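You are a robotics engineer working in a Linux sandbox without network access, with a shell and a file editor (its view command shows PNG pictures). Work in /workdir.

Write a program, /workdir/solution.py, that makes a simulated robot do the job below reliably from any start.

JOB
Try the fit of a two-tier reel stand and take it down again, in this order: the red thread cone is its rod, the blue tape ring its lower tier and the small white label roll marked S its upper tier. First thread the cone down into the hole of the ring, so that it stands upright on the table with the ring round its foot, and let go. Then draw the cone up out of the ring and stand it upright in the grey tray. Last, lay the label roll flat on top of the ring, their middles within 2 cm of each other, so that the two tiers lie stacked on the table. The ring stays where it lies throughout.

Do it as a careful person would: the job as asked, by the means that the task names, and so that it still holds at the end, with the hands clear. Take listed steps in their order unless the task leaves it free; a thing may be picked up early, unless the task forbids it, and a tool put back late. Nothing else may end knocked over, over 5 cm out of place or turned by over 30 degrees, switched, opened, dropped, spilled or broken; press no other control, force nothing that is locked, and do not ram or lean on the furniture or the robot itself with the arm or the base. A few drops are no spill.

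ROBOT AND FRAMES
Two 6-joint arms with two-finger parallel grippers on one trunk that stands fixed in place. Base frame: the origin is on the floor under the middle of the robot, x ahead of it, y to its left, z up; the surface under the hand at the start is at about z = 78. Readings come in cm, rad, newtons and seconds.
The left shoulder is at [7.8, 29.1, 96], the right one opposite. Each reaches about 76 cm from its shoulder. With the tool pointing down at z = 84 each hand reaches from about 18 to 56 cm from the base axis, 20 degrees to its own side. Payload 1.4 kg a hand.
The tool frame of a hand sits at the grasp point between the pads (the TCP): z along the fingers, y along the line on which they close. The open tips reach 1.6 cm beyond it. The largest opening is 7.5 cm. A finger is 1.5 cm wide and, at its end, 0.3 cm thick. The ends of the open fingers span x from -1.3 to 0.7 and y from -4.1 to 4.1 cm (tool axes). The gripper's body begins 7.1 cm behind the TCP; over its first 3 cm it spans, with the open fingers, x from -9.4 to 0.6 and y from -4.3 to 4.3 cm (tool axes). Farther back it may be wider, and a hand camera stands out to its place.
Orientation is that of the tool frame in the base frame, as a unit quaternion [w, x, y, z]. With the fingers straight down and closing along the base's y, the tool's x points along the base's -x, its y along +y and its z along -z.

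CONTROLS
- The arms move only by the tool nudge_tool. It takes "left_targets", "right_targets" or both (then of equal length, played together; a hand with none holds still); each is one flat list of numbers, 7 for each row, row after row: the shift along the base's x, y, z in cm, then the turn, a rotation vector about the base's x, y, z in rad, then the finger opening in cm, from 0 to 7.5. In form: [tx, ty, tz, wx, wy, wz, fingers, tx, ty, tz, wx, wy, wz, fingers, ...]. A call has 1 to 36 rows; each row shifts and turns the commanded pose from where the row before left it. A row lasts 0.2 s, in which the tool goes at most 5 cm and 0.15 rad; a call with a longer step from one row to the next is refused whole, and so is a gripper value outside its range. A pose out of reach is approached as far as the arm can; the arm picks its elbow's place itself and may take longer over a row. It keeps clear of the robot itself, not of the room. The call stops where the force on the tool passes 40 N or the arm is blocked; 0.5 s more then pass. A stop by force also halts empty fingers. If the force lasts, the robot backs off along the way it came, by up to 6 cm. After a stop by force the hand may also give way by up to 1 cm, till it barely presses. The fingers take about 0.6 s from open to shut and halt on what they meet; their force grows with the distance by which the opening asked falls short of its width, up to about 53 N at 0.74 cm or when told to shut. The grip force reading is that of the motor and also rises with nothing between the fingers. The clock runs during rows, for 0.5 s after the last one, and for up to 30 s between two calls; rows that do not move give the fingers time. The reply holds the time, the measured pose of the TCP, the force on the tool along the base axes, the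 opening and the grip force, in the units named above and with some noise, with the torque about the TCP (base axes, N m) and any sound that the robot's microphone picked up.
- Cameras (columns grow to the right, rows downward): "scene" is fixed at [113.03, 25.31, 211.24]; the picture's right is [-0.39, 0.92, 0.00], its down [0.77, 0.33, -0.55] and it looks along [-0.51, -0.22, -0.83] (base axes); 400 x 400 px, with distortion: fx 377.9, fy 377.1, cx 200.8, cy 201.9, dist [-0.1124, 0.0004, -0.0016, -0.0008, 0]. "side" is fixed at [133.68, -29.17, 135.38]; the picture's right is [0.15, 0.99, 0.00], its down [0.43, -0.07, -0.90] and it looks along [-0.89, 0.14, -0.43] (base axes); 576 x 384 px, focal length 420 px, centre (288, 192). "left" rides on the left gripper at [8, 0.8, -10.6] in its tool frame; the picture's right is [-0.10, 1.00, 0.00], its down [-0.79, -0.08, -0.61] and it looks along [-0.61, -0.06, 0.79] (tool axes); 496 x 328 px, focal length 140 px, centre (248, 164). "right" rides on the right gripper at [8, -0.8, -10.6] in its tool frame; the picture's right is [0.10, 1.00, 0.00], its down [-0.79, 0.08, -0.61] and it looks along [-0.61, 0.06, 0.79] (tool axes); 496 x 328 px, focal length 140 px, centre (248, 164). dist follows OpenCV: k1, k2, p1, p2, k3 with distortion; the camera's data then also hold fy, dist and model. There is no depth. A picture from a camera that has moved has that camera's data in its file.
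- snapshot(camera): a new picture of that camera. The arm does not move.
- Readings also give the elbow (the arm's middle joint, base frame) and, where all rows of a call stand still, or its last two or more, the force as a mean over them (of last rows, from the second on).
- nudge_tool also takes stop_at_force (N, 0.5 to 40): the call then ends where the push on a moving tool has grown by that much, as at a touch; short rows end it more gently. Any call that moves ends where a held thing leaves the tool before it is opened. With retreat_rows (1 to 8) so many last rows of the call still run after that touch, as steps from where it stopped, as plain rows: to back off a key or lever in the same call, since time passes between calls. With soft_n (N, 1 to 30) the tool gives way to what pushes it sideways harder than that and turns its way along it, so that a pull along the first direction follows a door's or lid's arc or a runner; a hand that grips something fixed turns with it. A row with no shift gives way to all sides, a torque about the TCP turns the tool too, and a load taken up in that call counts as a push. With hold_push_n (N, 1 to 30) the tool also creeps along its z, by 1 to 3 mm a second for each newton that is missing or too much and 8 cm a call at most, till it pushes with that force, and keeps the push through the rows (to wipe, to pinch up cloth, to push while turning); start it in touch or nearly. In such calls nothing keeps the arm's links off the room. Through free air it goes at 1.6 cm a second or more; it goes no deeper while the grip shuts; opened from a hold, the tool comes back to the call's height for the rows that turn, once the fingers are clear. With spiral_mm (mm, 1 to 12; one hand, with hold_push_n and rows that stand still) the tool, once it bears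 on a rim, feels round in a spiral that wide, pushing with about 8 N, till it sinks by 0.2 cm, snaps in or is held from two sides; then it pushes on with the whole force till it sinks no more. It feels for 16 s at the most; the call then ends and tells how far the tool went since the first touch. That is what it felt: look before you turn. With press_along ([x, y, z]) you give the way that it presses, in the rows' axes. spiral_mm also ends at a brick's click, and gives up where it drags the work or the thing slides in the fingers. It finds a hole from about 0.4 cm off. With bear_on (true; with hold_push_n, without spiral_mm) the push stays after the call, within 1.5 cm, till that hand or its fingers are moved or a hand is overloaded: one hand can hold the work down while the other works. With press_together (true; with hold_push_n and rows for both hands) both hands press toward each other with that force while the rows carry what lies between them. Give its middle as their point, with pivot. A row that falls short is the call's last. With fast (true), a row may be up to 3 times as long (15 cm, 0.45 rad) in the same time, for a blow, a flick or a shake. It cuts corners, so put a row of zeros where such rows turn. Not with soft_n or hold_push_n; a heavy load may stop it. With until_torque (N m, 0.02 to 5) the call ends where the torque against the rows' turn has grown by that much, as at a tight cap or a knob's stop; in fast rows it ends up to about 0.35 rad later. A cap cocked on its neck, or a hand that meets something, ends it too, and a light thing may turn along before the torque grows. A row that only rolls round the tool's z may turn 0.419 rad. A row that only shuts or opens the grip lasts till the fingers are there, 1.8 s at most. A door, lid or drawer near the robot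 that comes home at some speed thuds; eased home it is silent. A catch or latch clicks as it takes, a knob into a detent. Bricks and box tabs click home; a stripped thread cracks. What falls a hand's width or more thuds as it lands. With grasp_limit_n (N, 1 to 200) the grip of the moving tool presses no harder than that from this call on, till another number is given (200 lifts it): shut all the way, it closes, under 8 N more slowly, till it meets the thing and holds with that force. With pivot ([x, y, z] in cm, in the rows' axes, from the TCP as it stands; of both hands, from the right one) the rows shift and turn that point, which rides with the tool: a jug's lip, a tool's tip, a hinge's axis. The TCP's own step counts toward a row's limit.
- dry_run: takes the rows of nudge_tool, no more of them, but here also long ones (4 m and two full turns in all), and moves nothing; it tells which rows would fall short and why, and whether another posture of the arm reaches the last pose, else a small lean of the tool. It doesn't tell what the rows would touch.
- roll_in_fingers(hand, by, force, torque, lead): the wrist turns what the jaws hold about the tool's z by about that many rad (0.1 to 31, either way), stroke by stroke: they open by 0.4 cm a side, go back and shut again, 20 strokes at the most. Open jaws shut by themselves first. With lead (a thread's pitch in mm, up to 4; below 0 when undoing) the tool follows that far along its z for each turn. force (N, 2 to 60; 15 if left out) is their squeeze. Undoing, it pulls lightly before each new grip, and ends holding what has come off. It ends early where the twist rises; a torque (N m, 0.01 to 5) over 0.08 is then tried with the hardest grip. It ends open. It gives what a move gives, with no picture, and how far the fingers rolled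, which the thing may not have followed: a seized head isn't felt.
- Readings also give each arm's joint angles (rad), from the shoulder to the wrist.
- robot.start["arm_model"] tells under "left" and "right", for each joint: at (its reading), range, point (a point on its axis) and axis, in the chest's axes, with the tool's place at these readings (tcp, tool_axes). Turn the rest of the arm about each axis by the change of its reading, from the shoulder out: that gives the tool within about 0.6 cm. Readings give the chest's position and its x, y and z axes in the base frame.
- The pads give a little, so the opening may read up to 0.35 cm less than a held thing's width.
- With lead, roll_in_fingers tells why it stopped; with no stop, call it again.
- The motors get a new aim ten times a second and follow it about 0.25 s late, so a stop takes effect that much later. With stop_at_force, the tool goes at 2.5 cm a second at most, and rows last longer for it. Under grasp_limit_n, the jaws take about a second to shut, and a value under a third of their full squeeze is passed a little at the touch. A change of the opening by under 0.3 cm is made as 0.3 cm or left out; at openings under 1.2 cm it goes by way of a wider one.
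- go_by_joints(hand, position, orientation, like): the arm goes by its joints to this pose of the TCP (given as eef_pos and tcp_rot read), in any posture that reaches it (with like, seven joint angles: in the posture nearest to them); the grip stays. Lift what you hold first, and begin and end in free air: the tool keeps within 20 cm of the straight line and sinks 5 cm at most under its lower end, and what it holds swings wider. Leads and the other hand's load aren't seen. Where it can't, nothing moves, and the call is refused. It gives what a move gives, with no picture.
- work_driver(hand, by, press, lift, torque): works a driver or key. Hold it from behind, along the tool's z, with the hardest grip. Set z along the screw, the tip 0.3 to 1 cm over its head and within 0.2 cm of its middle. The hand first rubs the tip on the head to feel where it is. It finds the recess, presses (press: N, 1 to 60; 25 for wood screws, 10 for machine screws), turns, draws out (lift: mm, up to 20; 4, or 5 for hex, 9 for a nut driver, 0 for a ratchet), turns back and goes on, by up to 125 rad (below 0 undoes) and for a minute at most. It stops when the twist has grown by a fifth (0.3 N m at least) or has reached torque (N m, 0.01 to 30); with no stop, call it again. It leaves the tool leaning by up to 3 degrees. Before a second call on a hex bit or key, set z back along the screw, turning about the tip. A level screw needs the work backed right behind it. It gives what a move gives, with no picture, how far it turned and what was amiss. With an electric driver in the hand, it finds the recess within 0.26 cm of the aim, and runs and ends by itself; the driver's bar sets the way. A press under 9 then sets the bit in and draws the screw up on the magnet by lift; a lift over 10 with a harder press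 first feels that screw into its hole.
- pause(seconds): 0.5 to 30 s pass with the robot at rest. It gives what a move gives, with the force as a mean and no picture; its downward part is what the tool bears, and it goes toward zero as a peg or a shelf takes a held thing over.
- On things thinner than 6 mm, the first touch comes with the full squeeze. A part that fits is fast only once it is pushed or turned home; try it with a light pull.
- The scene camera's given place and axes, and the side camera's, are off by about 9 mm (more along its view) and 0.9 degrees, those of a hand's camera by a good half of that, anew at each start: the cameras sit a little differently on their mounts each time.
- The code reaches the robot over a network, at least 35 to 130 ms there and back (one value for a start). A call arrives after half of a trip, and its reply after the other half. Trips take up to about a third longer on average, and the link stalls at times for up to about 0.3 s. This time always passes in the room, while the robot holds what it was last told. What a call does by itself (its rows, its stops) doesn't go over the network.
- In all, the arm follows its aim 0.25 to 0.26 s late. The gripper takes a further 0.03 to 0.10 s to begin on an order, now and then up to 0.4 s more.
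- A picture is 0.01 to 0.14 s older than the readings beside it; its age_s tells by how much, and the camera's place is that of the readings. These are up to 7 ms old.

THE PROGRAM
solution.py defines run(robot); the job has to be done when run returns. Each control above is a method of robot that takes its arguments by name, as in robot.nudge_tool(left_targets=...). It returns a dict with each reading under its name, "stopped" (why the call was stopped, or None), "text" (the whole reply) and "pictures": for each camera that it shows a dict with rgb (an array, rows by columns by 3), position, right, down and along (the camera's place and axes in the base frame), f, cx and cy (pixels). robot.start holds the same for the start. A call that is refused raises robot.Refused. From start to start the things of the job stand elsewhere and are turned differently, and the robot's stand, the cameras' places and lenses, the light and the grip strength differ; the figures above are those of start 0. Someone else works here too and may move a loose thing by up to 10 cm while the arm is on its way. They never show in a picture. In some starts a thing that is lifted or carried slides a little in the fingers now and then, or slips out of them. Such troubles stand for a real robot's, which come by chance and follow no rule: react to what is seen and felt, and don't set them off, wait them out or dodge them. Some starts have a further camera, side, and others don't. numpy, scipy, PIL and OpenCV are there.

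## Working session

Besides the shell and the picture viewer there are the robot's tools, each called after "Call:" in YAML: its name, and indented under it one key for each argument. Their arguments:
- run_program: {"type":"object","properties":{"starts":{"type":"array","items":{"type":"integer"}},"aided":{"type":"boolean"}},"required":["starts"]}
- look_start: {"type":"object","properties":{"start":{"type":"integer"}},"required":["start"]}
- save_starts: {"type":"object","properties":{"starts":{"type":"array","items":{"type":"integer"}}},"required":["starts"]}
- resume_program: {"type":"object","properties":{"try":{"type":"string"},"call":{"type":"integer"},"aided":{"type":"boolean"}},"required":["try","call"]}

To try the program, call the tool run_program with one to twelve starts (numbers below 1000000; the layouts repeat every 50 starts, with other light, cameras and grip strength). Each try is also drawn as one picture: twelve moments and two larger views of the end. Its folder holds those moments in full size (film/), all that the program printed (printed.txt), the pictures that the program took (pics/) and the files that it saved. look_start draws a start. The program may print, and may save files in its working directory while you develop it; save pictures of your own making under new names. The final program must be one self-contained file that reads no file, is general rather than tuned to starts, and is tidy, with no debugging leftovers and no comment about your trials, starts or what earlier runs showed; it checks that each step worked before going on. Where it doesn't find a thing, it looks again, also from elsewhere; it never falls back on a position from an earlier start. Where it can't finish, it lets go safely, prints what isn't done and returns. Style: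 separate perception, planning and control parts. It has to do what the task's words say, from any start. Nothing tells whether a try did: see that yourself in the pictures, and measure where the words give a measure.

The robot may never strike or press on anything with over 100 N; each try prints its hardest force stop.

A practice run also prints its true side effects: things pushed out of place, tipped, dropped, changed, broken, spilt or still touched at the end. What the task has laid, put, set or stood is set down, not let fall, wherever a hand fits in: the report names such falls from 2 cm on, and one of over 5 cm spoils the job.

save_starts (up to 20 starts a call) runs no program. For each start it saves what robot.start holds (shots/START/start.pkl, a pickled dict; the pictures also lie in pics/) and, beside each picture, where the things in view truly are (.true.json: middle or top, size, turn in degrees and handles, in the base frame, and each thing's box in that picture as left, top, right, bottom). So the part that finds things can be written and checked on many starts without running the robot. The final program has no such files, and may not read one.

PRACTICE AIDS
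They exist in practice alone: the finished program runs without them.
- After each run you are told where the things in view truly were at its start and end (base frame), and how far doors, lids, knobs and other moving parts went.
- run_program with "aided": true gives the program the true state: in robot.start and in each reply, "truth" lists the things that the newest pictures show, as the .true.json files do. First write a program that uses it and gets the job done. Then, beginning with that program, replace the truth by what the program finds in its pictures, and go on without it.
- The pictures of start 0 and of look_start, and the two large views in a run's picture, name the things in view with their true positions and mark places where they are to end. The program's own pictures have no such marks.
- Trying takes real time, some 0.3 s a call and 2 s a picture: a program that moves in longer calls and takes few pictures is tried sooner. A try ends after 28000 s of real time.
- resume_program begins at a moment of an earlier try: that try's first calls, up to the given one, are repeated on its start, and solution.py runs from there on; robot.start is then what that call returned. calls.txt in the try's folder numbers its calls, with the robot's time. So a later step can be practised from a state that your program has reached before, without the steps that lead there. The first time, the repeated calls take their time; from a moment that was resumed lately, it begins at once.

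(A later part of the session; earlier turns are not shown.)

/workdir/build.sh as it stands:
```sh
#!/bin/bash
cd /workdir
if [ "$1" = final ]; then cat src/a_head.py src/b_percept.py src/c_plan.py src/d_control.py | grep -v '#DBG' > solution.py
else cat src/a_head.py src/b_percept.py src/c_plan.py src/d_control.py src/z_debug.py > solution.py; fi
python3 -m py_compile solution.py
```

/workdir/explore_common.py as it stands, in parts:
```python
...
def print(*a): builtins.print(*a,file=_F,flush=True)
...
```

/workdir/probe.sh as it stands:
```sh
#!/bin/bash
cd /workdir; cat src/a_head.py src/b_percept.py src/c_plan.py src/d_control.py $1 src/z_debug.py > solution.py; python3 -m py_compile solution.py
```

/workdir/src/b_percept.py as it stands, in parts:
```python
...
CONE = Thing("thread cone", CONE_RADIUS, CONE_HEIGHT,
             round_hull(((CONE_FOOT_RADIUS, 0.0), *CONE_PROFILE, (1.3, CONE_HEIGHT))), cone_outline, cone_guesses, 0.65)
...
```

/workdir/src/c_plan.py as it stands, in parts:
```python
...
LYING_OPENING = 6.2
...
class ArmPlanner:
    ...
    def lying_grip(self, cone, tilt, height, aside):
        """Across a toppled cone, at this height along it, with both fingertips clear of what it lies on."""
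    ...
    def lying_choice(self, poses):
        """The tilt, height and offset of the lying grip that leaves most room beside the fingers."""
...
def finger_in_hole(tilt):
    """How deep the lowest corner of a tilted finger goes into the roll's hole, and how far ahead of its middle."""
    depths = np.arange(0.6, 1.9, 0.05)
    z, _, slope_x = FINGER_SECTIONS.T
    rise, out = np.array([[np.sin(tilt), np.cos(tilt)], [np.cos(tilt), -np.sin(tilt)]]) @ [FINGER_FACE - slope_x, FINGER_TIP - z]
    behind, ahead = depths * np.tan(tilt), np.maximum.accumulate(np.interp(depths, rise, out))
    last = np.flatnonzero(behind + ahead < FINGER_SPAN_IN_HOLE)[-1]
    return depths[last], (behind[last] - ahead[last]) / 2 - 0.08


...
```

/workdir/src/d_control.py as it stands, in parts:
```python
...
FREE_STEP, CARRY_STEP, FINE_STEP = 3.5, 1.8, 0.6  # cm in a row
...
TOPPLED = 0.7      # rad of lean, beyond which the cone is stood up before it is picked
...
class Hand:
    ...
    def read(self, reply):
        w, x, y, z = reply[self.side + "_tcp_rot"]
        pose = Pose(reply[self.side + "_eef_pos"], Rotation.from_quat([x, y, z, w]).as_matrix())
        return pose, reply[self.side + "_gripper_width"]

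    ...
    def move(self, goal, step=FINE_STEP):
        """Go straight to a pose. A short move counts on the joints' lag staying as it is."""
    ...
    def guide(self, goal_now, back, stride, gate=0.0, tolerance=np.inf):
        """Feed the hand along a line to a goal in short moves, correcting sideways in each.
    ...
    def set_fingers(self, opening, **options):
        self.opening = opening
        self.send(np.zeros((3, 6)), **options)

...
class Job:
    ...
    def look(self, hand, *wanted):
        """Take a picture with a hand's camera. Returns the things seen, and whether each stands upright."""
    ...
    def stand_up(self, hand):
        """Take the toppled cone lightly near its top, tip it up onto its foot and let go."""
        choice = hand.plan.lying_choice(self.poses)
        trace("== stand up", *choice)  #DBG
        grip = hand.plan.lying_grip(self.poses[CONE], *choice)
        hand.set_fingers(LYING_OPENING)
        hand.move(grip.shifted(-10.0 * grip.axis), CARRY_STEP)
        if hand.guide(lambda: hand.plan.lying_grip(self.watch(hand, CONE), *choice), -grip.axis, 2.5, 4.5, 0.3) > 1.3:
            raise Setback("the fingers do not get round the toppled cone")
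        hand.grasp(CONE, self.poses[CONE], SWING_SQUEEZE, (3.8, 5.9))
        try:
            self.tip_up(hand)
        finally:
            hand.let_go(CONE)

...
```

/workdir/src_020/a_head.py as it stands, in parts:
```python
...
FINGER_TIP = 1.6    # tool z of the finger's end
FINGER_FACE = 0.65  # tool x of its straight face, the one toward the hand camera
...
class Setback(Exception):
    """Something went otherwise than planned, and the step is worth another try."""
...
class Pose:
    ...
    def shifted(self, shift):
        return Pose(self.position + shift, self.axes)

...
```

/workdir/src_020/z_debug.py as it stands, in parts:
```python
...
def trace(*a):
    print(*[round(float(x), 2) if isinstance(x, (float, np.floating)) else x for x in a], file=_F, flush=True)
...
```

```bash
cd /workdir && python3 - <<'EOF'
p='src/d_control.py'
s=open(p).read()
old='''        choice = hand.plan.lying_choice(self.poses)
        trace("== stand up", *choice)  #DBG
        grip = hand.plan.lying_grip(self.poses[CONE], *choice)
        hand.set_fingers(LYING_OPENING)
        hand.move(grip.shifted(-10.0 * grip.axis), CARRY_STEP)
        if hand.guide('''
new='''        hand.set_fingers(LYING_OPENING)
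        for distance in (12.0, 10.0):  # seen end on from afar, its place is vague
            choice = hand.plan.lying_choice(self.poses)
            trace("== stand up", *choice)  #DBG
            grip = hand.plan.lying_grip(self.poses[CONE], *choice)
            hand.move(grip.shifted(-distance * grip.axis), CARRY_STEP)
            if CONE not in self.look(hand, CONE) or self.poses[CONE].lean < TOPPLED:
                raise Setback("the toppled cone is out of sight")
        if hand.guide('''
assert old in s
open(p,'w').write(s.replace(old,new))
EOF
cat src/p_topple.py; cat probe.sh; cat src/z_debug.py; ./probe.sh src/p_topple.py; cat summ.py
```

```text
YAWS = {0: 30, 3: 15, 4: 168, 8: -104, 10: 107, 29: 125, 13: 80, 2: -10, 19: 100, 24: 60, 5: 90, 23: 30}
def topple(job):
    hand = job.left
    job.right.park()
    hand.calibrate()
    job.seek(hand, CONE, RING)
    yaw = _TRUTH["thread cone"]["yaw"]
    yaw = np.radians({137: 80, -85: 175, -175: 150, -89: 130}.get(int(yaw), yaw))
    way = np.array([np.cos(yaw), np.sin(yaw), 0.0])
    for _ in range(3):
        place = job.table.poses[CONE].position
        trace("TOPPLE toward", way, "outward", hand.plan.outward(place))
        hand.set_fingers(1.5)
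        try:
            hand.move(hand.plan.pose(at_height(place - 6.5 * way, 96), 0.4), CARRY_STEP)
            hand.move(hand.plan.pose(at_height(place - 6.5 * way, 88.5), 0.4), CARRY_STEP)
            hand.move(hand.plan.pose(at_height(place + 5.5 * way, 89), 0.4), 1.2)
        except Setback as e:
            trace("topple setback", e)
        hand.move(hand.tool.shifted(8 * UP), CARRY_STEP)
        hand.set_fingers(FULL_OPENING)
        job.seek(hand, CONE, RING)
        if job.poses[CONE].lean > 1: break

class Done(Exception): pass
def run(robot):
    job = Job(robot)
    topple(job)
    def stop(*a): raise Done("standing again")
    job.pick = stop
    job.put(job.left, CONE, RING)
#!/bin/bash
cd /workdir; cat src/a_head.py src/b_percept.py src/c_plan.py src/d_control.py $1 src/z_debug.py > solution.py; python3 -m py_compile solution.py


# ================= development harness
import pickle, os, traceback
np.set_printoptions(precision=2, suppress=True, linewidth=200)
_F = open("out.txt", "w"); _LOG = []; _TRUTH = {}
_NAMES = {"thread cone": "thread cone", "tape ring": "masking tape", "label roll": "label roll", "tray": "sorting tray"}
def trace(*a):
    print(*[round(float(x), 2) if isinstance(x, (float, np.floating)) else x for x in a], file=_F, flush=True)
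def trace_look(job, hand, view, seen):
    txt = []
    for t, st in seen.items():
        p = job.table.poses[t]; tr = _TRUTH.get(_NAMES[t.name])
        s = f"{t.name.split()[-1]}{'' if st else '*'} {p.position}"
        if not st: s += f" ax{np.degrees(p.axis[:2]).round(1)}"
        if tr: s += f" T{tr.get('centre', tr.get('top'))[:2]} z{tr.get('foot_top_z', [0])[0]} t{tr.get('tilt')}"
        txt.append(s)
    trace(f"LOOK {len(_LOG)} {hand.side} tcp", hand.tool.position, "err", np.degrees(hand.eye.error[:3]).round(1), hand.eye.error[3], " | ".join(txt))
    im = np.ascontiguousarray(view.rgb[..., ::-1].astype(np.uint8)); im = cv2.resize(im, None, fx=2, fy=2, interpolation=cv2.INTER_CUBIC)
    for t in seen:
        p = job.table.poses[t]
        for u in view.project(p.apply(t.outline(p.inverse().apply(view.camera.position))[:, :3])):
            if abs(u).max() < 2000: cv2.circle(im, (int(u[0] * 2 + 1), int(u[1] * 2 + 1)), 1, (0, 255, 0), -1)
    cv2.imwrite(f"ov{len(_LOG):03d}.jpg", im[:480, 96:-96])
class _Proxy:
    def __init__(s, r): s._r = r; s.start = r.start; s.Refused = r.Refused; s._note(r.start)
    def _note(s, r):
        for t in r.get("truth", []): _TRUTH[t["name"]] = t
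    def __getattr__(s, n):
        def f(**k):
            r = getattr(s._r, n)(**k); _LOG.append((n, k, r)); s._note(r); return r
        return f
_run = run
def run(robot):
    try: _run(_Proxy(robot))
    except Exception: traceback.print_exc(file=_F); print(traceback.format_exc().splitlines()[-1][:200])
    finally: _F.flush(); pickle.dump((robot.start, _LOG), open("log.pkl", "wb"))
import sys,glob,pickle,re,numpy as np
def summ(d):
    st,log=pickle.load(open(d+'/log.pkl','rb'))
    txt=open(d+'/out.txt').read().splitlines()
    ev=[l for l in txt if l.startswith(('!!','==','placed','Traceback','<run','mount')) or 'stopped in' in l]
    T={}; ring=[]
    for t in st.get('truth',[]): T[t['name']]=t
    for n,k,r in log:
        for t in r.get('truth',[]):
            T[t['name']]=t
            if t['name']=='masking tape': ring.append(t['centre'][:2])
    out=[]
    for l in ev:
        if l.startswith('=='): out.append('T'+l.split()[-1].split('.')[0])
        elif l.startswith('mount'): out.append('m'+l.split()[-1])
        elif l.startswith('placed'): out.append('P'+re.sub(r'\s+',' ',l[7:]).replace('True','+').replace('False','-').replace(' ',''))
        elif l.startswith('!!'): out.append('!'+l[11:70])
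        elif 'stopped in' in l: pass
        else: out.append(l[:100])
    s=''
    if ring:
        ring=np.array(ring); s+=' ringmove %.1f'%np.linalg.norm(ring-ring[0],axis=1).max()
        if 'label roll' in T: s+=' roll-ring %.1f z%.1f t%s'%(np.linalg.norm(np.array(T['label roll']['centre'][:2])-ring[-1]),T['label roll']['centre'][2],T['label roll']['tilt'])
    print(d.split('/')[-1],len(log),s,' '.join(out))
for a in sys.argv[1:]:
    for d in sorted(glob.glob(f'runs/{a}_*'),key=lambda x:int(x.split('start')[1])): summ(d)
```

Call:
run_program:
  starts: [0,3,10]
  aided: true

```text
start 0: the program ran to its end; ended at 78 s after 64 calls; force stops 0; side effects: none; picture: runs/022_start0/film.png
truly, at the start (base frame, cm): thread cone middle [36.8, 19.2, 83.9], turned 40.0 degrees; olive table leaf top [41.5, -8.0, 78.0], turned -90.0 degrees; label tray top [51.5, 35.5, 78.4], turned 87.0 degrees; label roll middle [48.6, -39.3, 80.9], turned -61.0 degrees; masking tape middle [40.5, 2.6, 79.2], turned -90.0 degrees; sorting tray middle [51.5, 35.5, 80.0], turned 87.0 degrees; shirt back panel middle [69.0, -14.1, 78.3], its own corners [[59.4, 14.8, 78.3], [60.0, -42.5, 78.2], [63.8, -40.6, 78.4], [71.1, 2.0, 78.5]], 57% lying open
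truly, at the end (base frame, cm): thread cone middle [36.9, 21.6, 83.9], turned 7.0 degrees; olive table leaf top [41.5, -8.0, 78.0], turned -90.0 degrees; label tray top [51.6, 36.9, 78.4], turned 86.0 degrees; label roll middle [48.6, -39.3, 80.9], turned -61.0 degrees; masking tape middle [40.5, 2.6, 79.2], turned -90.0 degrees; sorting tray middle [51.6, 36.9, 80.0], turned 86.0 degrees
<run_path>.Done: standing again

start 3: the program ran to its end; ended at 94 s after 66 calls; force stops 0; side effects: none; picture: runs/022_start3/film.png
truly, at the start (base frame, cm): thread cone middle [39.0, 13.6, 83.9], turned 15.0 degrees; olive table leaf top [46.5, -8.0, 78.0], turned -90.0 degrees; label tray top [48.8, 31.8, 78.4], turned 152.0 degrees; label roll middle [50.1, -21.3, 80.9], turned -22.0 degrees; masking tape middle [45.6, -2.6, 79.2], turned -90.0 degrees; sorting tray middle [48.8, 31.8, 80.0], turned 152.0 degrees
truly, at the end (base frame, cm): thread cone middle [38.5, 9.5, 83.9], turned -44.0 degrees; olive table leaf top [46.5, -8.0, 78.0], turned -90.0 degrees; label tray top [48.8, 31.8, 78.4], turned 152.0 degrees; label roll middle [50.1, -21.3, 80.9], turned -22.0 degrees; masking tape middle [45.6, -2.6, 79.2], turned -90.0 degrees; sorting tray middle [48.8, 31.8, 80.0], turned 152.0 degrees
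<run_path>.Done: standing again

start 10: the program ran to its end; ended at 80 s after 65 calls; force stops 0; side effects: none; picture: runs/022_start10/film.png
truly, at the start (base frame, cm): thread cone middle [41.9, -0.9, 83.9], turned 107.0 degrees; olive table leaf top [51.5, -8.0, 78.0], turned -90.0 degrees; label tray top [55.0, 31.9, 78.4], turned 28.0 degrees; label roll middle [58.2, -24.6, 80.9], turned 101.0 degrees; masking tape middle [53.1, 2.9, 79.2], turned -90.0 degrees; sorting tray middle [55.0, 31.9, 80.0], turned 28.0 degrees
truly, at the end (base frame, cm): thread cone middle [43.6, 1.4, 83.9], turned 166.0 degrees; olive table leaf top [51.5, -8.0, 78.0], turned -90.0 degrees; label tray top [55.0, 31.9, 78.4], turned 28.0 degrees; label roll middle [58.2, -24.6, 80.9], turned 101.0 degrees; masking tape middle [53.1, 2.9, 79.2], turned -90.0 degrees; sorting tray middle [55.0, 31.9, 80.0], turned 28.0 degrees
<run_path>.Done: standing again
```

```bash
cd /workdir && python3 - <<'EOF'
import re
p='src/c_plan.py'
s=open(p).read()
old='''    rise, out = np.array([[np.sin(tilt), np.cos(tilt)], [np.cos(tilt), -np.sin(tilt)]]) @ [FINGER_FACE - slope_x, FINGER_TIP - z]
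'''
new='''    width, length = FINGER_FACE - slope_x, FINGER_TIP - z
    rise, out = width * np.sin(tilt) + length * np.cos(tilt), width * np.cos(tilt) - length * np.sin(tilt)
'''
assert old in s
open(p,'w').write(s.replace(old,new))
for p in ['src/a_head.py','src/b_percept.py','src/c_plan.py']:
    s=open(p).read().rstrip('\n')+'\n\n\n'
    open(p,'w').write(s)
EOF
./build.sh final && awk 'length>120{print FILENAME": "FNR": "length}' solution.py; python3 -m pyflakes solution.py 2>&1 | head; python3 -m pycodestyle --max-line-length=120 solution.py 2>&1 | head
python3 - <<'EOF'
import ast,re,collections
src=open('/workdir/solution.py').read()
t=ast.parse(src)
defs=set()
for n in ast.walk(t):
    if isinstance(n,(ast.FunctionDef,ast.ClassDef)): defs.add(n.name)
    if isinstance(n,ast.Name) and isinstance(n.ctx,ast.Store): defs.add(n.id)
    if isinstance(n,ast.Attribute) and isinstance(n.ctx,ast.Store): defs.add(n.attr)
    if isinstance(n,ast.arg): defs.add(n.arg)
    if isinstance(n,ast.alias): defs.add(n.asname or n.name)
used=collections.Counter()
for n in ast.walk(t):
    if isinstance(n,ast.Name) and isinstance(n.ctx,ast.Load): used[n.id]+=1
    if isinstance(n,ast.Attribute) and isinstance(n.ctx,ast.Load): used[n.attr]+=1
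print('unused',sorted(d for d in defs if not used[d]))
# per function unused locals/args
for f in ast.walk(t):
    if isinstance(f,ast.FunctionDef):
        st={n.id for n in ast.walk(f) if isinstance(n,ast.Name) and isinstance(n.ctx,ast.Store)}|{a.arg for a in f.args.args}
        ld={n.id for n in ast.walk(f) if isinstance(n,ast.Name) and isinstance(n.ctx,ast.Load)}
        if st-ld-{'_','self'}: print(f.name,st-ld)
import sys; sys.path.insert(0,'/workdir')
import solution as S, numpy as np
for a in (0.42,0.6,0.8,0.94,0.98): print(a,S.finger_in_hole(a))
print(len(src.splitlines()))
EOF
```

```text
python3.13: No module named pyflakes
python3.13: No module named pycodestyle
unused ['_', '__init__', '__matmul__', '_eye', 'run']
0.42 (np.float64(1.600000000000001), np.float64(-0.3644795546148172))
0.6 (np.float64(1.5500000000000007), np.float64(-0.012823548483980027))
0.8 (np.float64(1.3000000000000007), np.float64(0.2703286793994678))
0.94 (np.float64(1.0500000000000003), np.float64(0.38387836670971665))
0.98 (np.float64(1.0000000000000004), np.float64(0.42975937330512765))
1267
```

```bash
cd /workdir && ./build.sh && rm -rf src_023 && cp -r src src_023 && grep -c truth solution.py
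```

```text
1
```

Call:
run_program:
  starts: [53,58,150,156,161,164,167,169,172,175,177,179]
  aided: true

```text
start 53: the program ran to its end; ended at 255 s after 259 calls; force stops 0; side effects: none; picture: runs/023_start53/film.png
truly, at the start (base frame, cm): thread cone middle [39.0, 13.6, 83.9], turned 15.0 degrees; olive table leaf top [46.5, -8.0, 78.0], turned -90.0 degrees; label tray top [48.8, 31.8, 78.4], turned 152.0 degrees; label roll middle [50.1, -21.3, 80.9], turned -22.0 degrees; masking tape middle [45.6, -2.6, 79.2], turned -90.0 degrees; sorting tray middle [48.8, 31.8, 80.0], turned 152.0 degrees
truly, at the end (base frame, cm): thread cone middle [48.0, 32.1, 84.3], turned 44.0 degrees; olive table leaf top [46.5, -8.0, 78.0], turned -90.0 degrees; label tray top [48.8, 31.8, 78.4], turned 152.0 degrees; label roll middle [45.6, -2.6, 83.4], turned 2.0 degrees; masking tape middle [45.6, -2.6, 79.2], turned -90.0 degrees; sorting tray middle [48.8, 31.8, 80.0], turned 152.0 degrees

start 58: the program ran to its end; ended at 192 s after 190 calls; force stops 0; side effects: none; picture: runs/023_start58/film.png
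truly, at the start (base frame, cm): thread cone middle [52.7, 6.1, 83.9], turned -104.0 degrees; olive table leaf top [46.5, -13.0, 78.0], turned -90.0 degrees; label tray top [54.4, 26.7, 78.4], turned -106.0 degrees; label roll middle [37.7, -25.5, 80.9], turned -92.0 degrees; masking tape middle [57.0, -7.6, 79.2], turned -90.0 degrees; sorting tray middle [54.4, 26.7, 80.0], turned -106.0 degrees
truly, at the end (base frame, cm): thread cone middle [54.0, 26.9, 84.3], turned -80.0 degrees; olive table leaf top [46.5, -13.0, 78.0], turned -90.0 degrees; label tray top [54.4, 26.7, 78.4], turned -106.0 degrees; label roll middle [56.8, -7.4, 83.4], turned -68.0 degrees; masking tape middle [56.9, -7.5, 79.2], turned -90.0 degrees; sorting tray middle [54.4, 26.7, 80.0], turned -106.0 degrees

start 150: the program ran to its end; ended at 214 s after 197 calls; force stops 0; side effects: none; picture: runs/023_start150/film.png
truly, at the start (base frame, cm): thread cone middle [36.8, 19.2, 83.9], turned 40.0 degrees; olive table leaf top [41.5, -8.0, 78.0], turned -90.0 degrees; label tray top [51.5, 35.5, 78.4], turned 87.0 degrees; label roll middle [48.6, -39.3, 80.9], turned -61.0 degrees; masking tape middle [40.5, 2.6, 79.2], turned -90.0 degrees; sorting tray middle [51.5, 35.5, 80.0], turned 87.0 degrees; shirt back panel middle [69.0, -14.1, 78.3], its own corners [[59.4, 14.8, 78.3], [60.0, -42.5, 78.2], [63.8, -40.6, 78.4], [71.1, 2.0, 78.5]], 57% lying open
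truly, at the end (base frame, cm): thread cone middle [52.3, 35.4, 84.3], turned 69.0 degrees; olive table leaf top [41.5, -8.0, 78.0], turned -90.0 degrees; label tray top [51.5, 35.5, 78.4], turned 87.0 degrees; label roll middle [40.9, 2.3, 83.4], turned -2.0 degrees; masking tape middle [40.5, 2.6, 79.2], turned -90.0 degrees; sorting tray middle [51.5, 35.5, 80.0], turned 87.0 degrees
truly, parts that move: iron heat dial turns from 0 (shut) to 240 (open) degrees: 180 at the start, 180 to 180 on the way, 180 at the end

start 156: the program ran to its end; ended at 184 s after 188 calls; force stops 0; side effects: none; picture: runs/023_start156/film.png
truly, at the start (base frame, cm): thread cone middle [38.2, 8.0, 83.9], turned -129.0 degrees; olive table leaf top [46.5, -3.0, 78.0], turned -90.0 degrees; label tray top [52.0, 13.4, 78.4], turned -86.0 degrees; label roll middle [38.0, -23.8, 80.9], turned -125.0 degrees; masking tape middle [55.8, -7.1, 79.2], turned -90.0 degrees; sorting tray middle [52.0, 13.4, 80.0], turned -86.0 degrees
truly, at the end (base frame, cm): thread cone middle [51.6, 13.7, 84.3], turned -112.0 degrees; olive table leaf top [46.5, -3.0, 78.0], turned -90.0 degrees; label tray top [52.0, 13.4, 78.4], turned -86.0 degrees; label roll middle [55.2, -7.1, 83.4], turned -109.0 degrees; masking tape middle [55.6, -7.0, 79.2], turned -90.0 degrees; sorting tray middle [52.0, 13.4, 80.0], turned -86.0 degrees

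start 161: the program ran to its end; ended at 297 s after 280 calls; force stops 0; side effects: none; picture: runs/023_start161/film.png
truly, at the start (base frame, cm): thread cone middle [35.5, 4.6, 83.9], turned -171.0 degrees; olive table leaf top [41.5, -13.0, 78.0], turned -90.0 degrees; label tray top [52.4, 23.6, 78.4], turned -174.0 degrees; label roll middle [44.2, -22.9, 80.9], turned -6.0 degrees; masking tape middle [52.2, -3.6, 79.2], turned -90.0 degrees; sorting tray middle [52.4, 23.6, 80.0], turned -174.0 degrees
truly, at the end (base frame, cm): thread cone middle [52.6, 23.5, 84.3], turned -137.0 degrees; olive table leaf top [41.5, -13.0, 78.0], turned -90.0 degrees; label tray top [52.4, 23.6, 78.4], turned -173.0 degrees; label roll middle [52.6, -3.6, 83.4], turned 9.0 degrees; masking tape middle [52.2, -3.6, 79.2], turned -90.0 degrees; sorting tray middle [52.4, 23.6, 80.0], turned -173.0 degrees

start 164: the program ran to its end; ended at 213 s after 200 calls; force stops 0; side effects: none; picture: runs/023_start164/film.png
truly, at the start (base frame, cm): thread cone middle [36.0, 16.3, 83.9], turned -87.0 degrees; olive table leaf top [41.5, -13.0, 78.0], turned -90.0 degrees; label tray top [50.0, 17.0, 78.4], turned -90.0 degrees; label roll middle [44.5, -28.6, 80.9], turned 87.0 degrees; masking tape middle [44.1, -6.3, 79.2], turned -90.0 degrees; sorting tray middle [50.0, 17.0, 80.0], turned -90.0 degrees; shirt back panel middle [69.0, -19.1, 78.3], its own corners [[59.4, 9.8, 78.3], [60.0, -47.5, 78.2], [63.8, -45.6, 78.4], [71.1, -3.0, 78.5]], 57% lying open
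truly, at the end (base frame, cm): thread cone middle [50.9, 16.2, 84.3], turned -83.0 degrees; olive table leaf top [41.5, -13.0, 78.0], turned -90.0 degrees; label tray top [50.0, 17.0, 78.4], turned -90.0 degrees; label roll middle [44.6, -6.8, 83.4], turned 118.0 degrees; masking tape middle [44.1, -6.3, 79.2], turned -90.0 degrees; sorting tray middle [50.0, 17.0, 80.0], turned -90.0 degrees

start 167: the program ran to its end; ended at 182 s after 183 calls; force stops 0; side effects: none; picture: runs/023_start167/film.png
truly, at the start (base frame, cm): thread cone middle [37.5, 4.2, 83.9], turned 78.0 degrees; olive table leaf top [46.5, -3.0, 78.0], turned -90.0 degrees; label tray top [59.2, 37.3, 78.4], turned -98.0 degrees; label roll middle [48.7, -21.8, 80.9], turned -93.0 degrees; masking tape middle [53.3, 3.0, 79.2], turned -90.0 degrees; sorting tray middle [59.2, 37.3, 80.0], turned -98.0 degrees
truly, at the end (base frame, cm): thread cone middle [59.3, 37.9, 84.3], turned 124.0 degrees; olive table leaf top [46.5, -3.0, 78.0], turned -90.0 degrees; label tray top [59.2, 37.3, 78.4], turned -98.0 degrees; label roll middle [53.1, 3.1, 83.4], turned -66.0 degrees; masking tape middle [53.1, 3.1, 79.2], turned -90.0 degrees; sorting tray middle [59.2, 37.3, 80.0], turned -98.0 degrees

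start 169: the program ran to its end; ended at 211 s after 191 calls; force stops 0; side effects: none; picture: runs/023_start169/film.png
truly, at the start (base frame, cm): thread cone middle [47.3, 20.5, 83.9], turned -175.0 degrees; olive table leaf top [56.5, -8.0, 78.0], turned -90.0 degrees; label tray top [62.6, 28.7, 78.4], turned 75.0 degrees; label roll middle [55.6, -36.9, 80.9], turned -55.0 degrees; masking tape middle [48.2, -0.8, 79.2], turned -90.0 degrees
truly, at the end (base frame, cm): thread cone middle [63.0, 29.0, 84.3], turned -163.0 degrees; olive table leaf top [56.5, -8.0, 78.0], turned -90.0 degrees; label tray top [62.6, 28.7, 78.4], turned 75.0 degrees; label roll middle [48.2, -0.5, 83.4], turned -13.0 degrees; masking tape middle [48.1, -0.7, 79.2], turned -90.0 degrees; sorting tray middle [62.6, 28.7, 80.0], turned 75.0 degrees

start 172: the program ran to its end; ended at 197 s after 195 calls; force stops 0; side effects: none; picture: runs/023_start172/film.png
truly, at the start (base frame, cm): thread cone middle [41.5, 1.1, 83.9], turned 89.0 degrees; olive table leaf top [46.5, -8.0, 78.0], turned -90.0 degrees; label tray top [51.4, 26.9, 78.4], turned -166.0 degrees; label roll middle [46.0, -18.9, 80.9], turned 153.0 degrees; masking tape middle [56.7, -1.3, 79.2], turned -90.0 degrees; sorting tray middle [51.4, 26.9, 80.0], turned -166.0 degrees
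truly, at the end (base frame, cm): thread cone middle [50.9, 27.3, 84.3], turned 124.0 degrees; olive table leaf top [46.5, -8.0, 78.0], turned -90.0 degrees; label tray top [51.4, 26.9, 78.4], turned -166.0 degrees; label roll middle [56.2, -0.7, 83.4], turned 179.0 degrees; masking tape middle [56.1, -0.7, 79.2], turned -89.0 degrees; sorting tray middle [51.4, 26.9, 80.0], turned -166.0 degrees

start 175: the program ran to its end; ended at 188 s after 182 calls; force stops 0; side effects: none; picture: runs/023_start175/film.png
truly, at the start (base frame, cm): thread cone middle [36.6, 11.8, 83.9], turned -148.0 degrees; olive table leaf top [46.5, -8.0, 78.0], turned -90.0 degrees; label tray top [56.6, 31.0, 78.4], turned 125.0 degrees; label roll middle [52.3, -11.7, 80.9], turned -137.0 degrees; masking tape middle [56.8, 1.9, 79.2], turned -90.0 degrees; sorting tray middle [56.6, 31.0, 80.0], turned 125.0 degrees
truly, at the end (base frame, cm): thread cone middle [56.6, 31.1, 84.3], turned -115.0 degrees; olive table leaf top [46.5, -8.0, 78.0], turned -90.0 degrees; label tray top [56.6, 31.0, 78.4], turned 125.0 degrees; label roll middle [57.0, 1.6, 83.4], turned -126.0 degrees; masking tape middle [56.8, 1.9, 79.2], turned -90.0 degrees; sorting tray middle [56.6, 31.0, 80.0], turned 125.0 degrees

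start 177: the program ran to its end; ended at 210 s after 201 calls; force stops 0; side effects: none; picture: runs/023_start177/film.png
truly, at the start (base frame, cm): thread cone middle [37.7, 3.1, 83.9], turned -54.0 degrees; olive table leaf top [41.5, -13.0, 78.0], turned -90.0 degrees; label tray top [42.2, 20.2, 78.4], turned -1.0 degrees; label roll middle [51.1, -29.3, 80.9], turned -110.0 degrees; masking tape middle [39.4, -11.5, 79.2], turned -90.0 degrees; sorting tray middle [42.2, 20.2, 80.0], turned -1.0 degrees; shirt back panel middle [69.0, -19.1, 78.3], its own corners [[59.4, 9.8, 78.3], [60.0, -47.5, 78.2], [63.8, -45.6, 78.4], [71.1, -3.0, 78.5]], 57% lying open
truly, at the end (base frame, cm): thread cone middle [41.8, 20.1, 84.3], turned -29.0 degrees; olive table leaf top [41.5, -13.0, 78.0], turned -90.0 degrees; label tray top [42.2, 20.2, 78.4], turned -1.0 degrees; label roll middle [39.4, -11.5, 83.4], turned -82.0 degrees; masking tape middle [39.4, -11.5, 79.2], turned -90.0 degrees; sorting tray middle [42.2, 20.2, 80.0], turned -1.0 degrees

start 179: the program ran to its end; ended at 208 s after 200 calls; force stops 0; side effects: none; picture: runs/023_start179/film.png
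truly, at the start (base frame, cm): thread cone middle [57.8, 16.8, 83.9], turned 125.0 degrees; olive table leaf top [51.5, -3.0, 78.0], turned -90.0 degrees; label tray top [56.1, 39.5, 78.4], turned -33.0 degrees; label roll middle [42.5, -23.9, 80.9], turned 126.0 degrees; masking tape middle [49.7, -1.0, 79.2], turned -90.0 degrees; sorting tray middle [56.1, 39.5, 80.0], turned -33.0 degrees
truly, at the end (base frame, cm): thread cone middle [56.9, 39.6, 84.3], turned 151.0 degrees; olive table leaf top [51.5, -3.0, 78.0], turned -90.0 degrees; label tray top [56.1, 39.5, 78.4], turned -34.0 degrees; label roll middle [49.8, -0.8, 83.4], turned 152.0 degrees; masking tape middle [49.7, -1.0, 79.2], turned -90.0 degrees; sorting tray middle [56.1, 39.5, 80.0], turned -34.0 degrees
```

```bash
cd /workdir && python3 summ.py 023
```

```text
023_start53 259  ringmove 0.0 roll-ring 0.0 z83.4 t0 m0.96 T24 P+[-0.250.13] T24 !stopped in row 8 (left hand): the held thing left the tool; P+[0.650.22] m0.99 T24 !stopped in row 4 (right hand): the held thing left the tool P+[4.6-18.17] P+[4.65-18.18] T24 P+[0.050.01]
023_start58 190  ringmove 0.1 roll-ring 0.1 z83.4 t0 m0.92 T45 P+[0.55-0.44] T41 P+[-0.110.88] m0.98 T31 P+[-0.150.12]
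023_start150 197  ringmove 0.0 roll-ring 0.5 z83.4 t0 m0.98 T24 P+[-0.090.02] T24 P+[0.290.08] m0.98 T24 P+[0.43-0.36]
023_start156 188  ringmove 0.2 roll-ring 0.4 z83.4 t0 m0.95 T42 P+[0.6-0.64] T39 P+[1.040.71] m0.98 T26 P+[-0.42-0.1]
023_start161 280  ringmove 0.0 roll-ring 0.4 z83.4 t0 m0.97 T33 P+[-0.210.14] T26 P+[-0.590.12] m0.95 T24 !the label roll has moved T24 P+[-11.77-29.32] P+[-11.86-29.07] T24 P+[0.33-0.12]
023_start164 200  ringmove 0.0 roll-ring 0.7 z83.4 t0 m0.96 T24 !the thread cone has moved T24 P+[-0.290.25] T24 P+[-0.80.22] m0.97 T24 P+[0.52-0.41]
023_start167 183  ringmove 0.2 roll-ring 0.0 z83.4 t0 m0.92 T24 P+[-0.710.22] T24 P+[-0.160.48] m0.96 T35 P+[-0.13-0.09]
023_start169 191  ringmove 0.1 roll-ring 0.2 z83.4 t0 m0.94 T24 P+[-0.190.24] T28 P+[0.170.37] m0.97 T24 P+[0.040.17]
023_start172 195  ringmove 0.8 roll-ring 0.1 z83.4 t0 m0.9 T34 P+[1.31-0.65] P+[1.09-0.44] T38 P+[-0.680.39] m0.97 T32 !the label roll has moved T28 P+[-0.06-0.05]
023_start175 182  ringmove 0.0 roll-ring 0.4 z83.4 t0 m0.96 T37 P+[-0.19-0.01] T29 P+[0.170.34] m0.96 T34 P+[0.13-0.33]
023_start177 201  ringmove 0.0 roll-ring 0.0 z83.4 t0 m0.98 T26 P+[-0.060.25] T24 !the hand does not rise P+[-0.380.04] m0.98 T24 P+[-0.-0.]
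023_start179 200  ringmove 0.0 roll-ring 0.2 z83.4 t0 m0.94 T24 !the hand does not rise P+[-0.10.03] T24 P+[0.63-0.2] m0.99 T24 P+[0.160.21]
```

View /workdir/runs/023_start172/film.png

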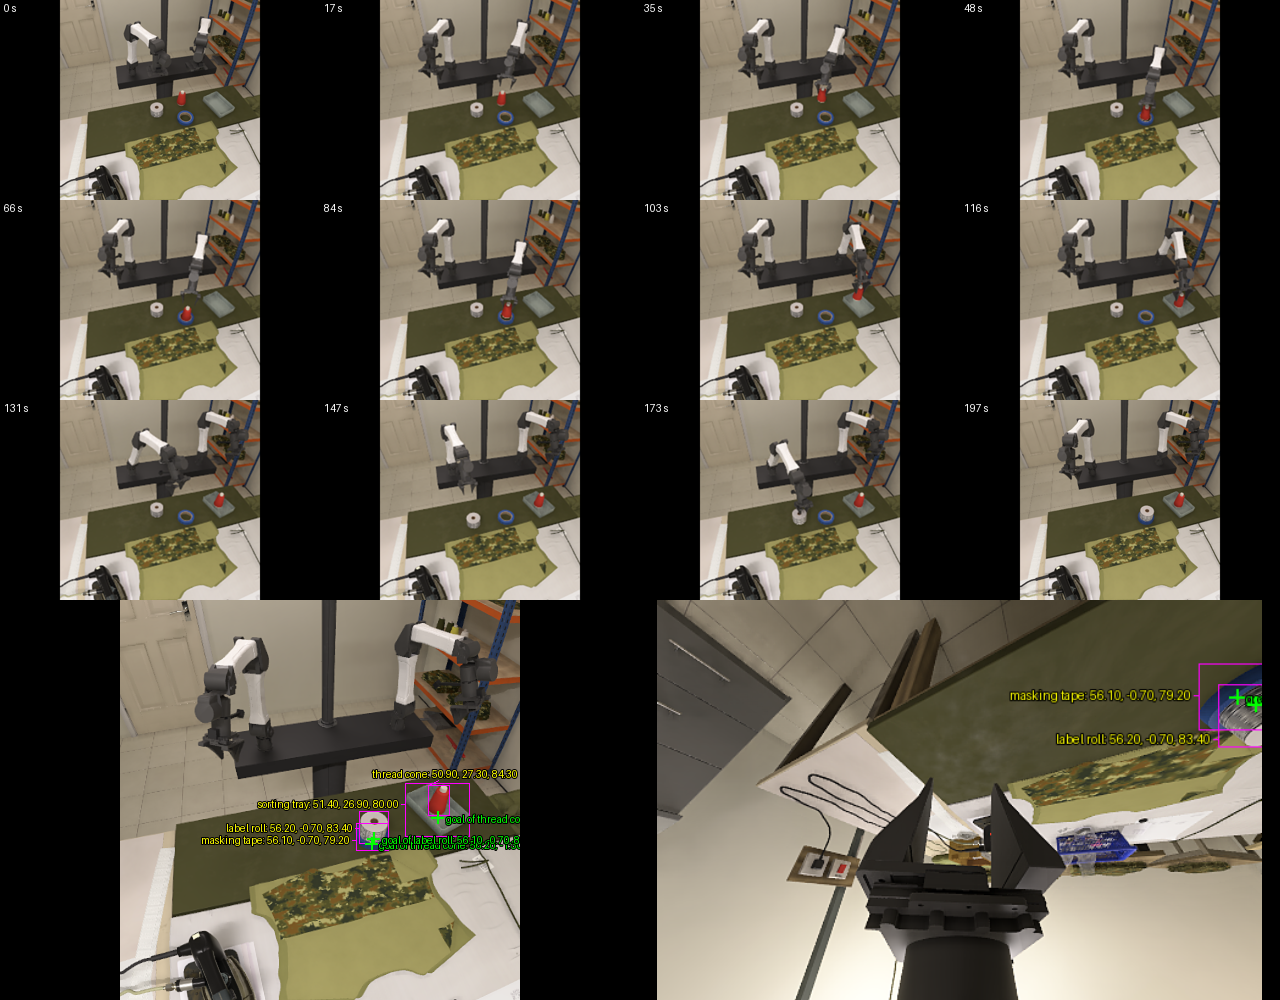

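```bash
cd /workdir && cat sh.py; echo; grep -n -E '^(==|!!|placed|touch)' runs/023_start161/out.txt; awk '/== put label roll/{n++} n==2' runs/023_start161/out.txt | grep -E '^(LOOK| send|!!|placed|touch|==)' | cut -c1-250 | sed -n 1,75p
```

```text
import sys,re
d=sys.argv[1]; pat=sys.argv[2]; a,b=int(sys.argv[3]),int(sys.argv[4]); nth=int(sys.argv[5]) if len(sys.argv)>5 else 0
L=[l for l in open(f'runs/{d}/out.txt').read().splitlines() if not l.startswith(('  saw','   level','survey')) or len(sys.argv)>6]
i=[k for k,l in enumerate(L) if pat in l][nth]
for l in L[max(0,i-a):i+b]:
    l=re.sub(r' +',' ',l).replace('[ ','[').replace(' ]',']'); l=re.sub(r' err \[.*?\] \S+','',l); l=re.sub(r' t [\d.]+$','',l)
    print(l[:200])

18:== put thread cone tape ring tilt 33.8
157:placed? True [-0.21  0.14]
162:== put thread cone tray tilt 26.99
339:placed? True [-0.59  0.12]
353:== put label roll tape ring tilt 24.06
364:!! SETBACK the label roll has moved
382:== put label roll tape ring tilt 24.06
531:placed? True [-11.77 -29.32]
543:placed? True [-11.86 -29.07]
550:== put label roll tape ring tilt 24.06
693:placed? True [ 0.33 -0.12]
== put label roll tape ring tilt 24.06
 send [0. 0. 0.] moved [ 0.03  0.02 -0.01] lead [-0.74  0.31 -0.04] F [2.8, 0.2, 0.9] w 5.2 0.0   t 165.6
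 send [ 9.43  5.45 -7.74] moved [ 8.89  5.4  -7.58] lead [-0.21  0.36 -0.2 ] F [-5.5, -2.1, -1.1] w 5.2 0.0   t 168.3
LOOK 158 right tcp [ 45.67 -16.07  90.63] err [ 0.4 -0.8 -0.2] 0.31 roll [ 47.19 -18.03  78.  ] T[47.1, -18.1] z78.0 t0
 send [ 0.15  0.45 -2.49] moved [ 0.38  0.72 -2.15] lead [-0.44  0.09 -0.55] F [-0.7, -0.8, 2.4] w 5.2 0.1   t 170.5
LOOK 160 right tcp [ 46.01 -15.39  88.49] err [ 0.5 -0.7 -0.3] 0.28 roll [ 47.14 -18.09  78.  ] T[47.1, -18.1] z78.0 t0 | ring [52.2  -3.59 78.  ] T[52.2, -3.6] z78.0 t0
 send [-0.19 -0.27 -1.49] moved [-0.17 -0.25 -1.57] lead [-0.45  0.07 -0.46] F [-0.7, -0.3, 1.7] w 5.2 0.0   t 172.2
LOOK 162 right tcp [ 45.83 -15.64  86.93] err [ 0.5 -0.7 -0.3] 0.29 roll [ 47.18 -18.26  78.  ] T[47.1, -18.1] z78.0 t0 | ring [52.3  -3.79 78.  ] T[52.2, -3.6] z78.0 t0
 send [ 0.08 -0.17 -0.6 ] moved [ 0.08 -0.01 -0.5 ] lead [-0.45 -0.1  -0.56] F [0.4, 0.8, 1.6] w 5.2 0.0   t 173.4
LOOK 164 right tcp [ 45.88 -15.63  86.44] err [ 0.5 -0.6 -0.3] 0.3 roll [ 47.2  -18.25  78.  ] T[47.1, -18.1] z78.0 t0 | ring [52.32 -3.78 78.  ] T[52.2, -3.6] z78.0 t0
 send [ 0.08 -0.17 -0.6 ] moved [ 0.05 -0.15 -0.63] lead [-0.42 -0.11 -0.53] F [-1.2, 1.2, 3.4] w 5.2 0.0   t 174.7
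LOOK 166 right tcp [ 45.87 -15.77  85.82] err [ 0.5 -0.6 -0.3] 0.31 roll [ 47.16 -18.28  78.  ] T[47.1, -18.1] z78.0 t0 | ring [52.29 -3.81 78.  ] T[52.2, -3.6] z78.0 t0
 send [ 0.08 -0.04 -0.8 ] moved [ 0.27  0.01 -0.72] lead [-0.61 -0.17 -0.62] F [-0.6, 0.5, 2.5] w 5.2 0.0   t 175.9
LOOK 168 right tcp [ 46.08 -15.76  85.09] err [ 0.5 -0.6 -0.3] 0.31 roll [ 47.19 -18.27  78.  ] T[47.1, -18.1] z78.0 t0 | ring [52.29 -3.79 78.  ] T[52.2, -3.6] z78.0 t0
 send [-0.04 -0.03 -1.16] moved [ 0.01 -0.02 -1.12] lead [-0.66 -0.18 -0.66] F [0.2, 0.3, 1.9] w 5.2 0.1   t 177.2
LOOK 170 right tcp [ 46.05 -15.8   84.  ] err [ 0.5 -0.5 -0.3] 0.3 roll [ 47.19 -18.28  78.  ] T[47.1, -18.1] z78.0 t0 | ring [52.33 -3.8  78.  ] T[52.2, -3.6] z78.0 t0
 send [0. 0. 0.] moved [ 0.11 -0.05 -0.04] lead [-0.77 -0.13 -0.61] F [-2.2, -0.6, 1.3] w 3.7 42.0   t 179.0
LOOK 172 right tcp [ 46.14 -15.85  83.96] err [ 0.5 -0.6 -0.3] 0.3 roll* [ 47.14 -18.24  77.98] ax[0.3 0.2] T[47.1, -18.1] z78.0 t0 | ring [52.31 -3.78 78.  ] T[52.2, -3.6] z78.0 t0
 send [0.  0.  0.6] moved [ 0.02 -0.03  0.03] lead [-0.79 -0.1  -0.04] F [-0.5, 1.1, -0.3] w 3.7 42.8   t 180.1
 send [-0.02  0.03  0.63] moved [-0.25 -0.07  0.1 ] lead [-0.57 -0.    0.49] F [-1.3, -0.7, -3.0] w 3.7 42.6   t 181.2
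 send [0.23 0.1  0.73] moved [-0.13  0.01  0.06] lead [-0.21  0.09  1.15] F [2.0, 1.8, -3.0] w 3.7 42.3   t 182.2
 send [0.36 0.09 0.79] moved [-0.22 -0.12  0.12] lead [0.37 0.3  1.8 ] F [0.1, -0.2, -5.4] w 3.7 41.8   t 183.3
 send [0.58 0.21 0.91] moved [0.54 0.14 1.08] lead [0.4  0.37 1.63] F [5.5, 2.8, -4.9] w 3.7 42.3   t 184.5
 send [0.04 0.07 1.2 ] moved [0.07 0.08 1.12] lead [0.37 0.35 1.71] F [4.6, 1.9, -4.3] w 3.69 42.2   t 186.0
 send [-0.03 -0.01  1.2 ] moved [-0.02  0.07  1.13] lead [0.36 0.27 1.78] F [-0.7, 0.3, -5.0] w 3.69 42.4   t 187.4
 send [-0.01 -0.08  0.24] moved [ 0.08 -0.01  0.47] lead [0.26 0.2  1.54] F [2.9, 1.1, -2.3] w 3.69 42.3   t 188.3
LOOK 181 right tcp [ 46.23 -15.78  88.02] err [ 0.5 -0.6 -0.4] 0.25 roll* [ 47.3  -18.14  82.04] ax[-0.4 -0.1] T[47.2, -18.1] z82.0 t1 | ring [52.36 -3.71 78.  ] T[52.2, -3.6] z78.0 t0
 send [ 0.51  1.39 -0.18] moved [0.56 1.2  0.52] lead [0.21 0.39 0.84] F [-6.9, -3.4, -3.2] w 3.69 42.4   t 189.9
LOOK 183 right tcp [ 46.76 -14.59  88.56] err [ 0.5 -0.6 -0.4] 0.24 roll* [ 47.91 -16.93  82.61] ax[-0.6 -0.2] T[47.9, -17.0] z82.6 t1 | ring [52.17 -3.55 78.  ] T[52.2, -3.6] z78.0 t0
 send [ 0.87  2.8  -0.74] moved [ 1.04  2.62 -0.64] lead [0.05 0.57 0.73] F [-4.8, -2.7, -1.9] w 3.69 41.8   t 192.4
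LOOK 185 right tcp [ 47.74 -11.95  87.93] err [ 0.5 -0.5 -0.4] 0.23 roll* [ 48.94 -14.25  81.97] ax[ 0. -0.] T[48.9, -14.3] z81.9 t0 | ring [52.19 -3.52 78.  ] T[52.2, -3.6] z78.0 t0
 send [ 1.55  5.61 -0.11] moved [ 1.72  5.77 -0.03] lead [-0.11  0.41  0.66] F [-5.1, -3.8, -2.7] w 3.69 41.4   t 196.0
LOOK 187 right tcp [49.46 -6.21 87.8 ] err [ 0.5 -0.6 -0.4] 0.18 roll* [50.84 -8.37 81.82] ax[ 0.5 -0. ] T[50.8, -8.3] z81.8 t1 | ring [52.23 -3.62 78.  ] T[52.2, -3.6] z78.0 t0
 send [1.26 4.66 0.03] moved [1.22 4.7  0.05] lead [-0.07  0.37  0.64] F [-7.4, -5.1, -3.1] w 3.69 42.0   t 199.2
LOOK 189 right tcp [50.65 -1.53 87.81] err [ 0.5 -0.6 -0.4] 0.1 roll* [52.18 -3.58 81.83] ax[ 0.5 -0.1] T[52.2, -3.6] z81.8 t1 | ring [52.24 -3.55 78.  ] T[52.2, -3.6] z78.0 t0
LOOK 190 right tcp [50.65 -1.53 87.8 ] err [ 0.5 -0.7 -0.4] 0.09 roll* [52.19 -3.57 81.82] ax[ 0.4 -0.1] T[52.2, -3.6] z81.8 t1 | ring [52.24 -3.55 78.  ] T[52.2, -3.6] z78.0 t0
 send [ 0.06  0.03 -0.6 ] moved [ 0.15  0.03 -0.45] lead [-0.16  0.38  0.49] F [1.7, 0.4, -1.2] w 3.69 42.4   t 200.7
LOOK 192 right tcp [50.75 -1.49 87.35] err [ 0.5 -0.7 -0.4] 0.1 roll* [52.28 -3.55 81.37] ax[ 0.5 -0.1] T[52.3, -3.5] z81.3 t1 | ring [52.24 -3.61 78.  ] T[52.2, -3.6] z78.0 t0
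 send [-0.04 -0.05 -0.6 ] moved [ 0.07  0.02 -0.6 ] lead [-0.27  0.3   0.48] F [2.3, -0.1, -0.1] w 3.69 41.9   t 201.9
LOOK 194 right tcp [50.79 -1.48 86.74] err [ 0.4 -0.7 -0.4] 0.1 roll* [52.33 -3.52 80.76] ax[ 0.3 -0.2] T[52.3, -3.5] z80.7 t1 | ring [52.26 -3.6  78.  ] T[52.2, -3.6] z78.0 t0
 send [-0.06 -0.06 -0.32] moved [ 0.05  0.04 -0.26] lead [-0.39  0.2   0.43] F [2.0, 0.2, 0.2] w 3.69 41.7   t 202.9
LOOK 196 right tcp [50.77 -1.45 86.48] err [ 0.4 -0.7 -0.4] 0.1 roll* [52.33 -3.49 80.5 ] ax[ 0.1 -0.3] T[52.3, -3.5] z80.5 t0 | ring [52.22 -3.58 78.  ] T[52.2, -3.6] z78.0 t0
 send [0. 0. 0.] moved [ 0.14  0.06 -0.03] lead [-0.53  0.14  0.46] F [3.8, 1.7, 1.1] w 5.19 0.0   t 204.6
 send [0.  0.  0.6] moved [ 0.03 -0.05  0.  ] lead [-0.56  0.19  1.06] F [-7.9, -4.9, -2.9] w 5.19 0.0   t 205.5
 send [-0.03  0.05  0.6 ] moved [-0.3  -0.12  0.1 ] lead [-0.29  0.36  1.56] F [-2.2, -1.3, -3.6] w 5.19 0.0   t 206.5
 send [0.27 0.17 0.7 ] moved [ 0.19 -0.04  0.68] lead [-0.21  0.57  1.58] F [-10.0, -5.9, -5.1] w 5.19 0.2   t 207.7
 send [0.08 0.21 1.2 ] moved [0.09 0.38 1.08] lead [-0.22  0.4   1.7 ] F [-1.5, -1.4, -3.0] w 5.19 0.1   t 209.1
 send [-0.01 -0.17  0.64] moved [-0.1  -0.09  0.33] lead [-0.13  0.32  1.8 ] F [6.3, 4.4, -1.0] w 5.19 0.0   t 210.2
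 send [ 0.09 -0.08  0.31] moved [-0.04 -0.06  0.29] lead [0.  0.3 1.8] F [-6.0, -4.0, -5.0] w 5.19 0.1   t 211.0
 send [-3.37 -2.16  4.  ] moved [-2.84 -1.82  4.37] lead [-0.53 -0.03  1.43] F [7.7, 4.9, -1.3] w 5.19 0.1   t 212.9
 send [-4.74 -5.82  3.27] moved [-5.07 -5.92  3.54] lead [-0.2   0.07  1.16] F [5.0, 4.1, 0.3] w 5.19 0.0   t 214.3
LOOK 206 right tcp [42.81 -9.12 96.82] err [ 0.4 -0.7 -0.4] 0.1 
 send [-20.08 -26.92   0.02] moved [-19.7  -26.55   1.18] lead [-0.58 -0.31  0.  ] F [3.4, 2.0, 0.7] w 5.19 0.1   t 219.4
LOOK 210 right tcp [ 23.1  -35.67  98.03] err [ 0.4 -0.7 -0.4] 0.1 ring [51.62 -4.27 78.  ] T[52.2, -3.6] z78.0 t0
 send [15.49  5.97  5.96] moved [15.36  5.56  6.03] lead [-0.45  0.1  -0.07] F [-2.3, -0.9, -3.0] w 5.19 0.0  {'heard': 'thud'} t 222.8
LOOK 214 right tcp [ 38.46 -30.09 104.09] err [ 0.4 -0.7 -0.4] 0.1 roll [ 40.3  -33.16  78.  ] T[40.3, -33.3] z78.0 t0 | ring [51.96 -3.8  78.  ] T[52.2, -3.6] z78.0 t0
placed? True [-11.77 -29.32]
 send [ 4.39 20.74 -6.02] moved [ 4.59 20.45 -6.04] lead [-0.65  0.39 -0.05] F [-8.1, -3.5, -2.4] w 5.19 0.1   t 225.5
LOOK 216 right tcp [43.02 -9.65 98.04] err [ 0.4 -0.7 -0.4] 0.1 ring [52.08 -3.63 78.  ] T[52.2, -3.6] z78.0 t0
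 send [-12.37 -23.13   0.01] moved [-11.87 -22.6    0.  ] lead [-1.15 -0.14 -0.04] F [1.5, 1.3, 0.2] w 5.19 0.2   t 228.8
LOOK 220 right tcp [ 31.1  -32.23  98.05] err [ 0.4 -0.7 -0.4] 0.1 roll [ 40.01 -33.3   78.  ] T[40.3, -33.3] z78.0 t0 | ring [51.76 -4.18 78.  ] T[52.2, -3.6] z78.0 t0
placed? True [-11.86 -29.07]
 send [-2.04 -0.01 -0.05] moved [-2.   -0.03  0.03] lead [-1.19 -0.12 -0.12] F [4.1, -0.5, 3.1] w 5.19 0.0   t 229.9
LOOK 222 right tcp [ 29.05 -32.27  98.04] err [ 0.4 -0.7 -0.4] 0.1 roll [ 39.99 -33.33  78.  ] T[40.3, -33.3] z78.0 t0 | ring [51.73 -4.22 78.  ] T[52.2, -3.6] z78.0 t0
```

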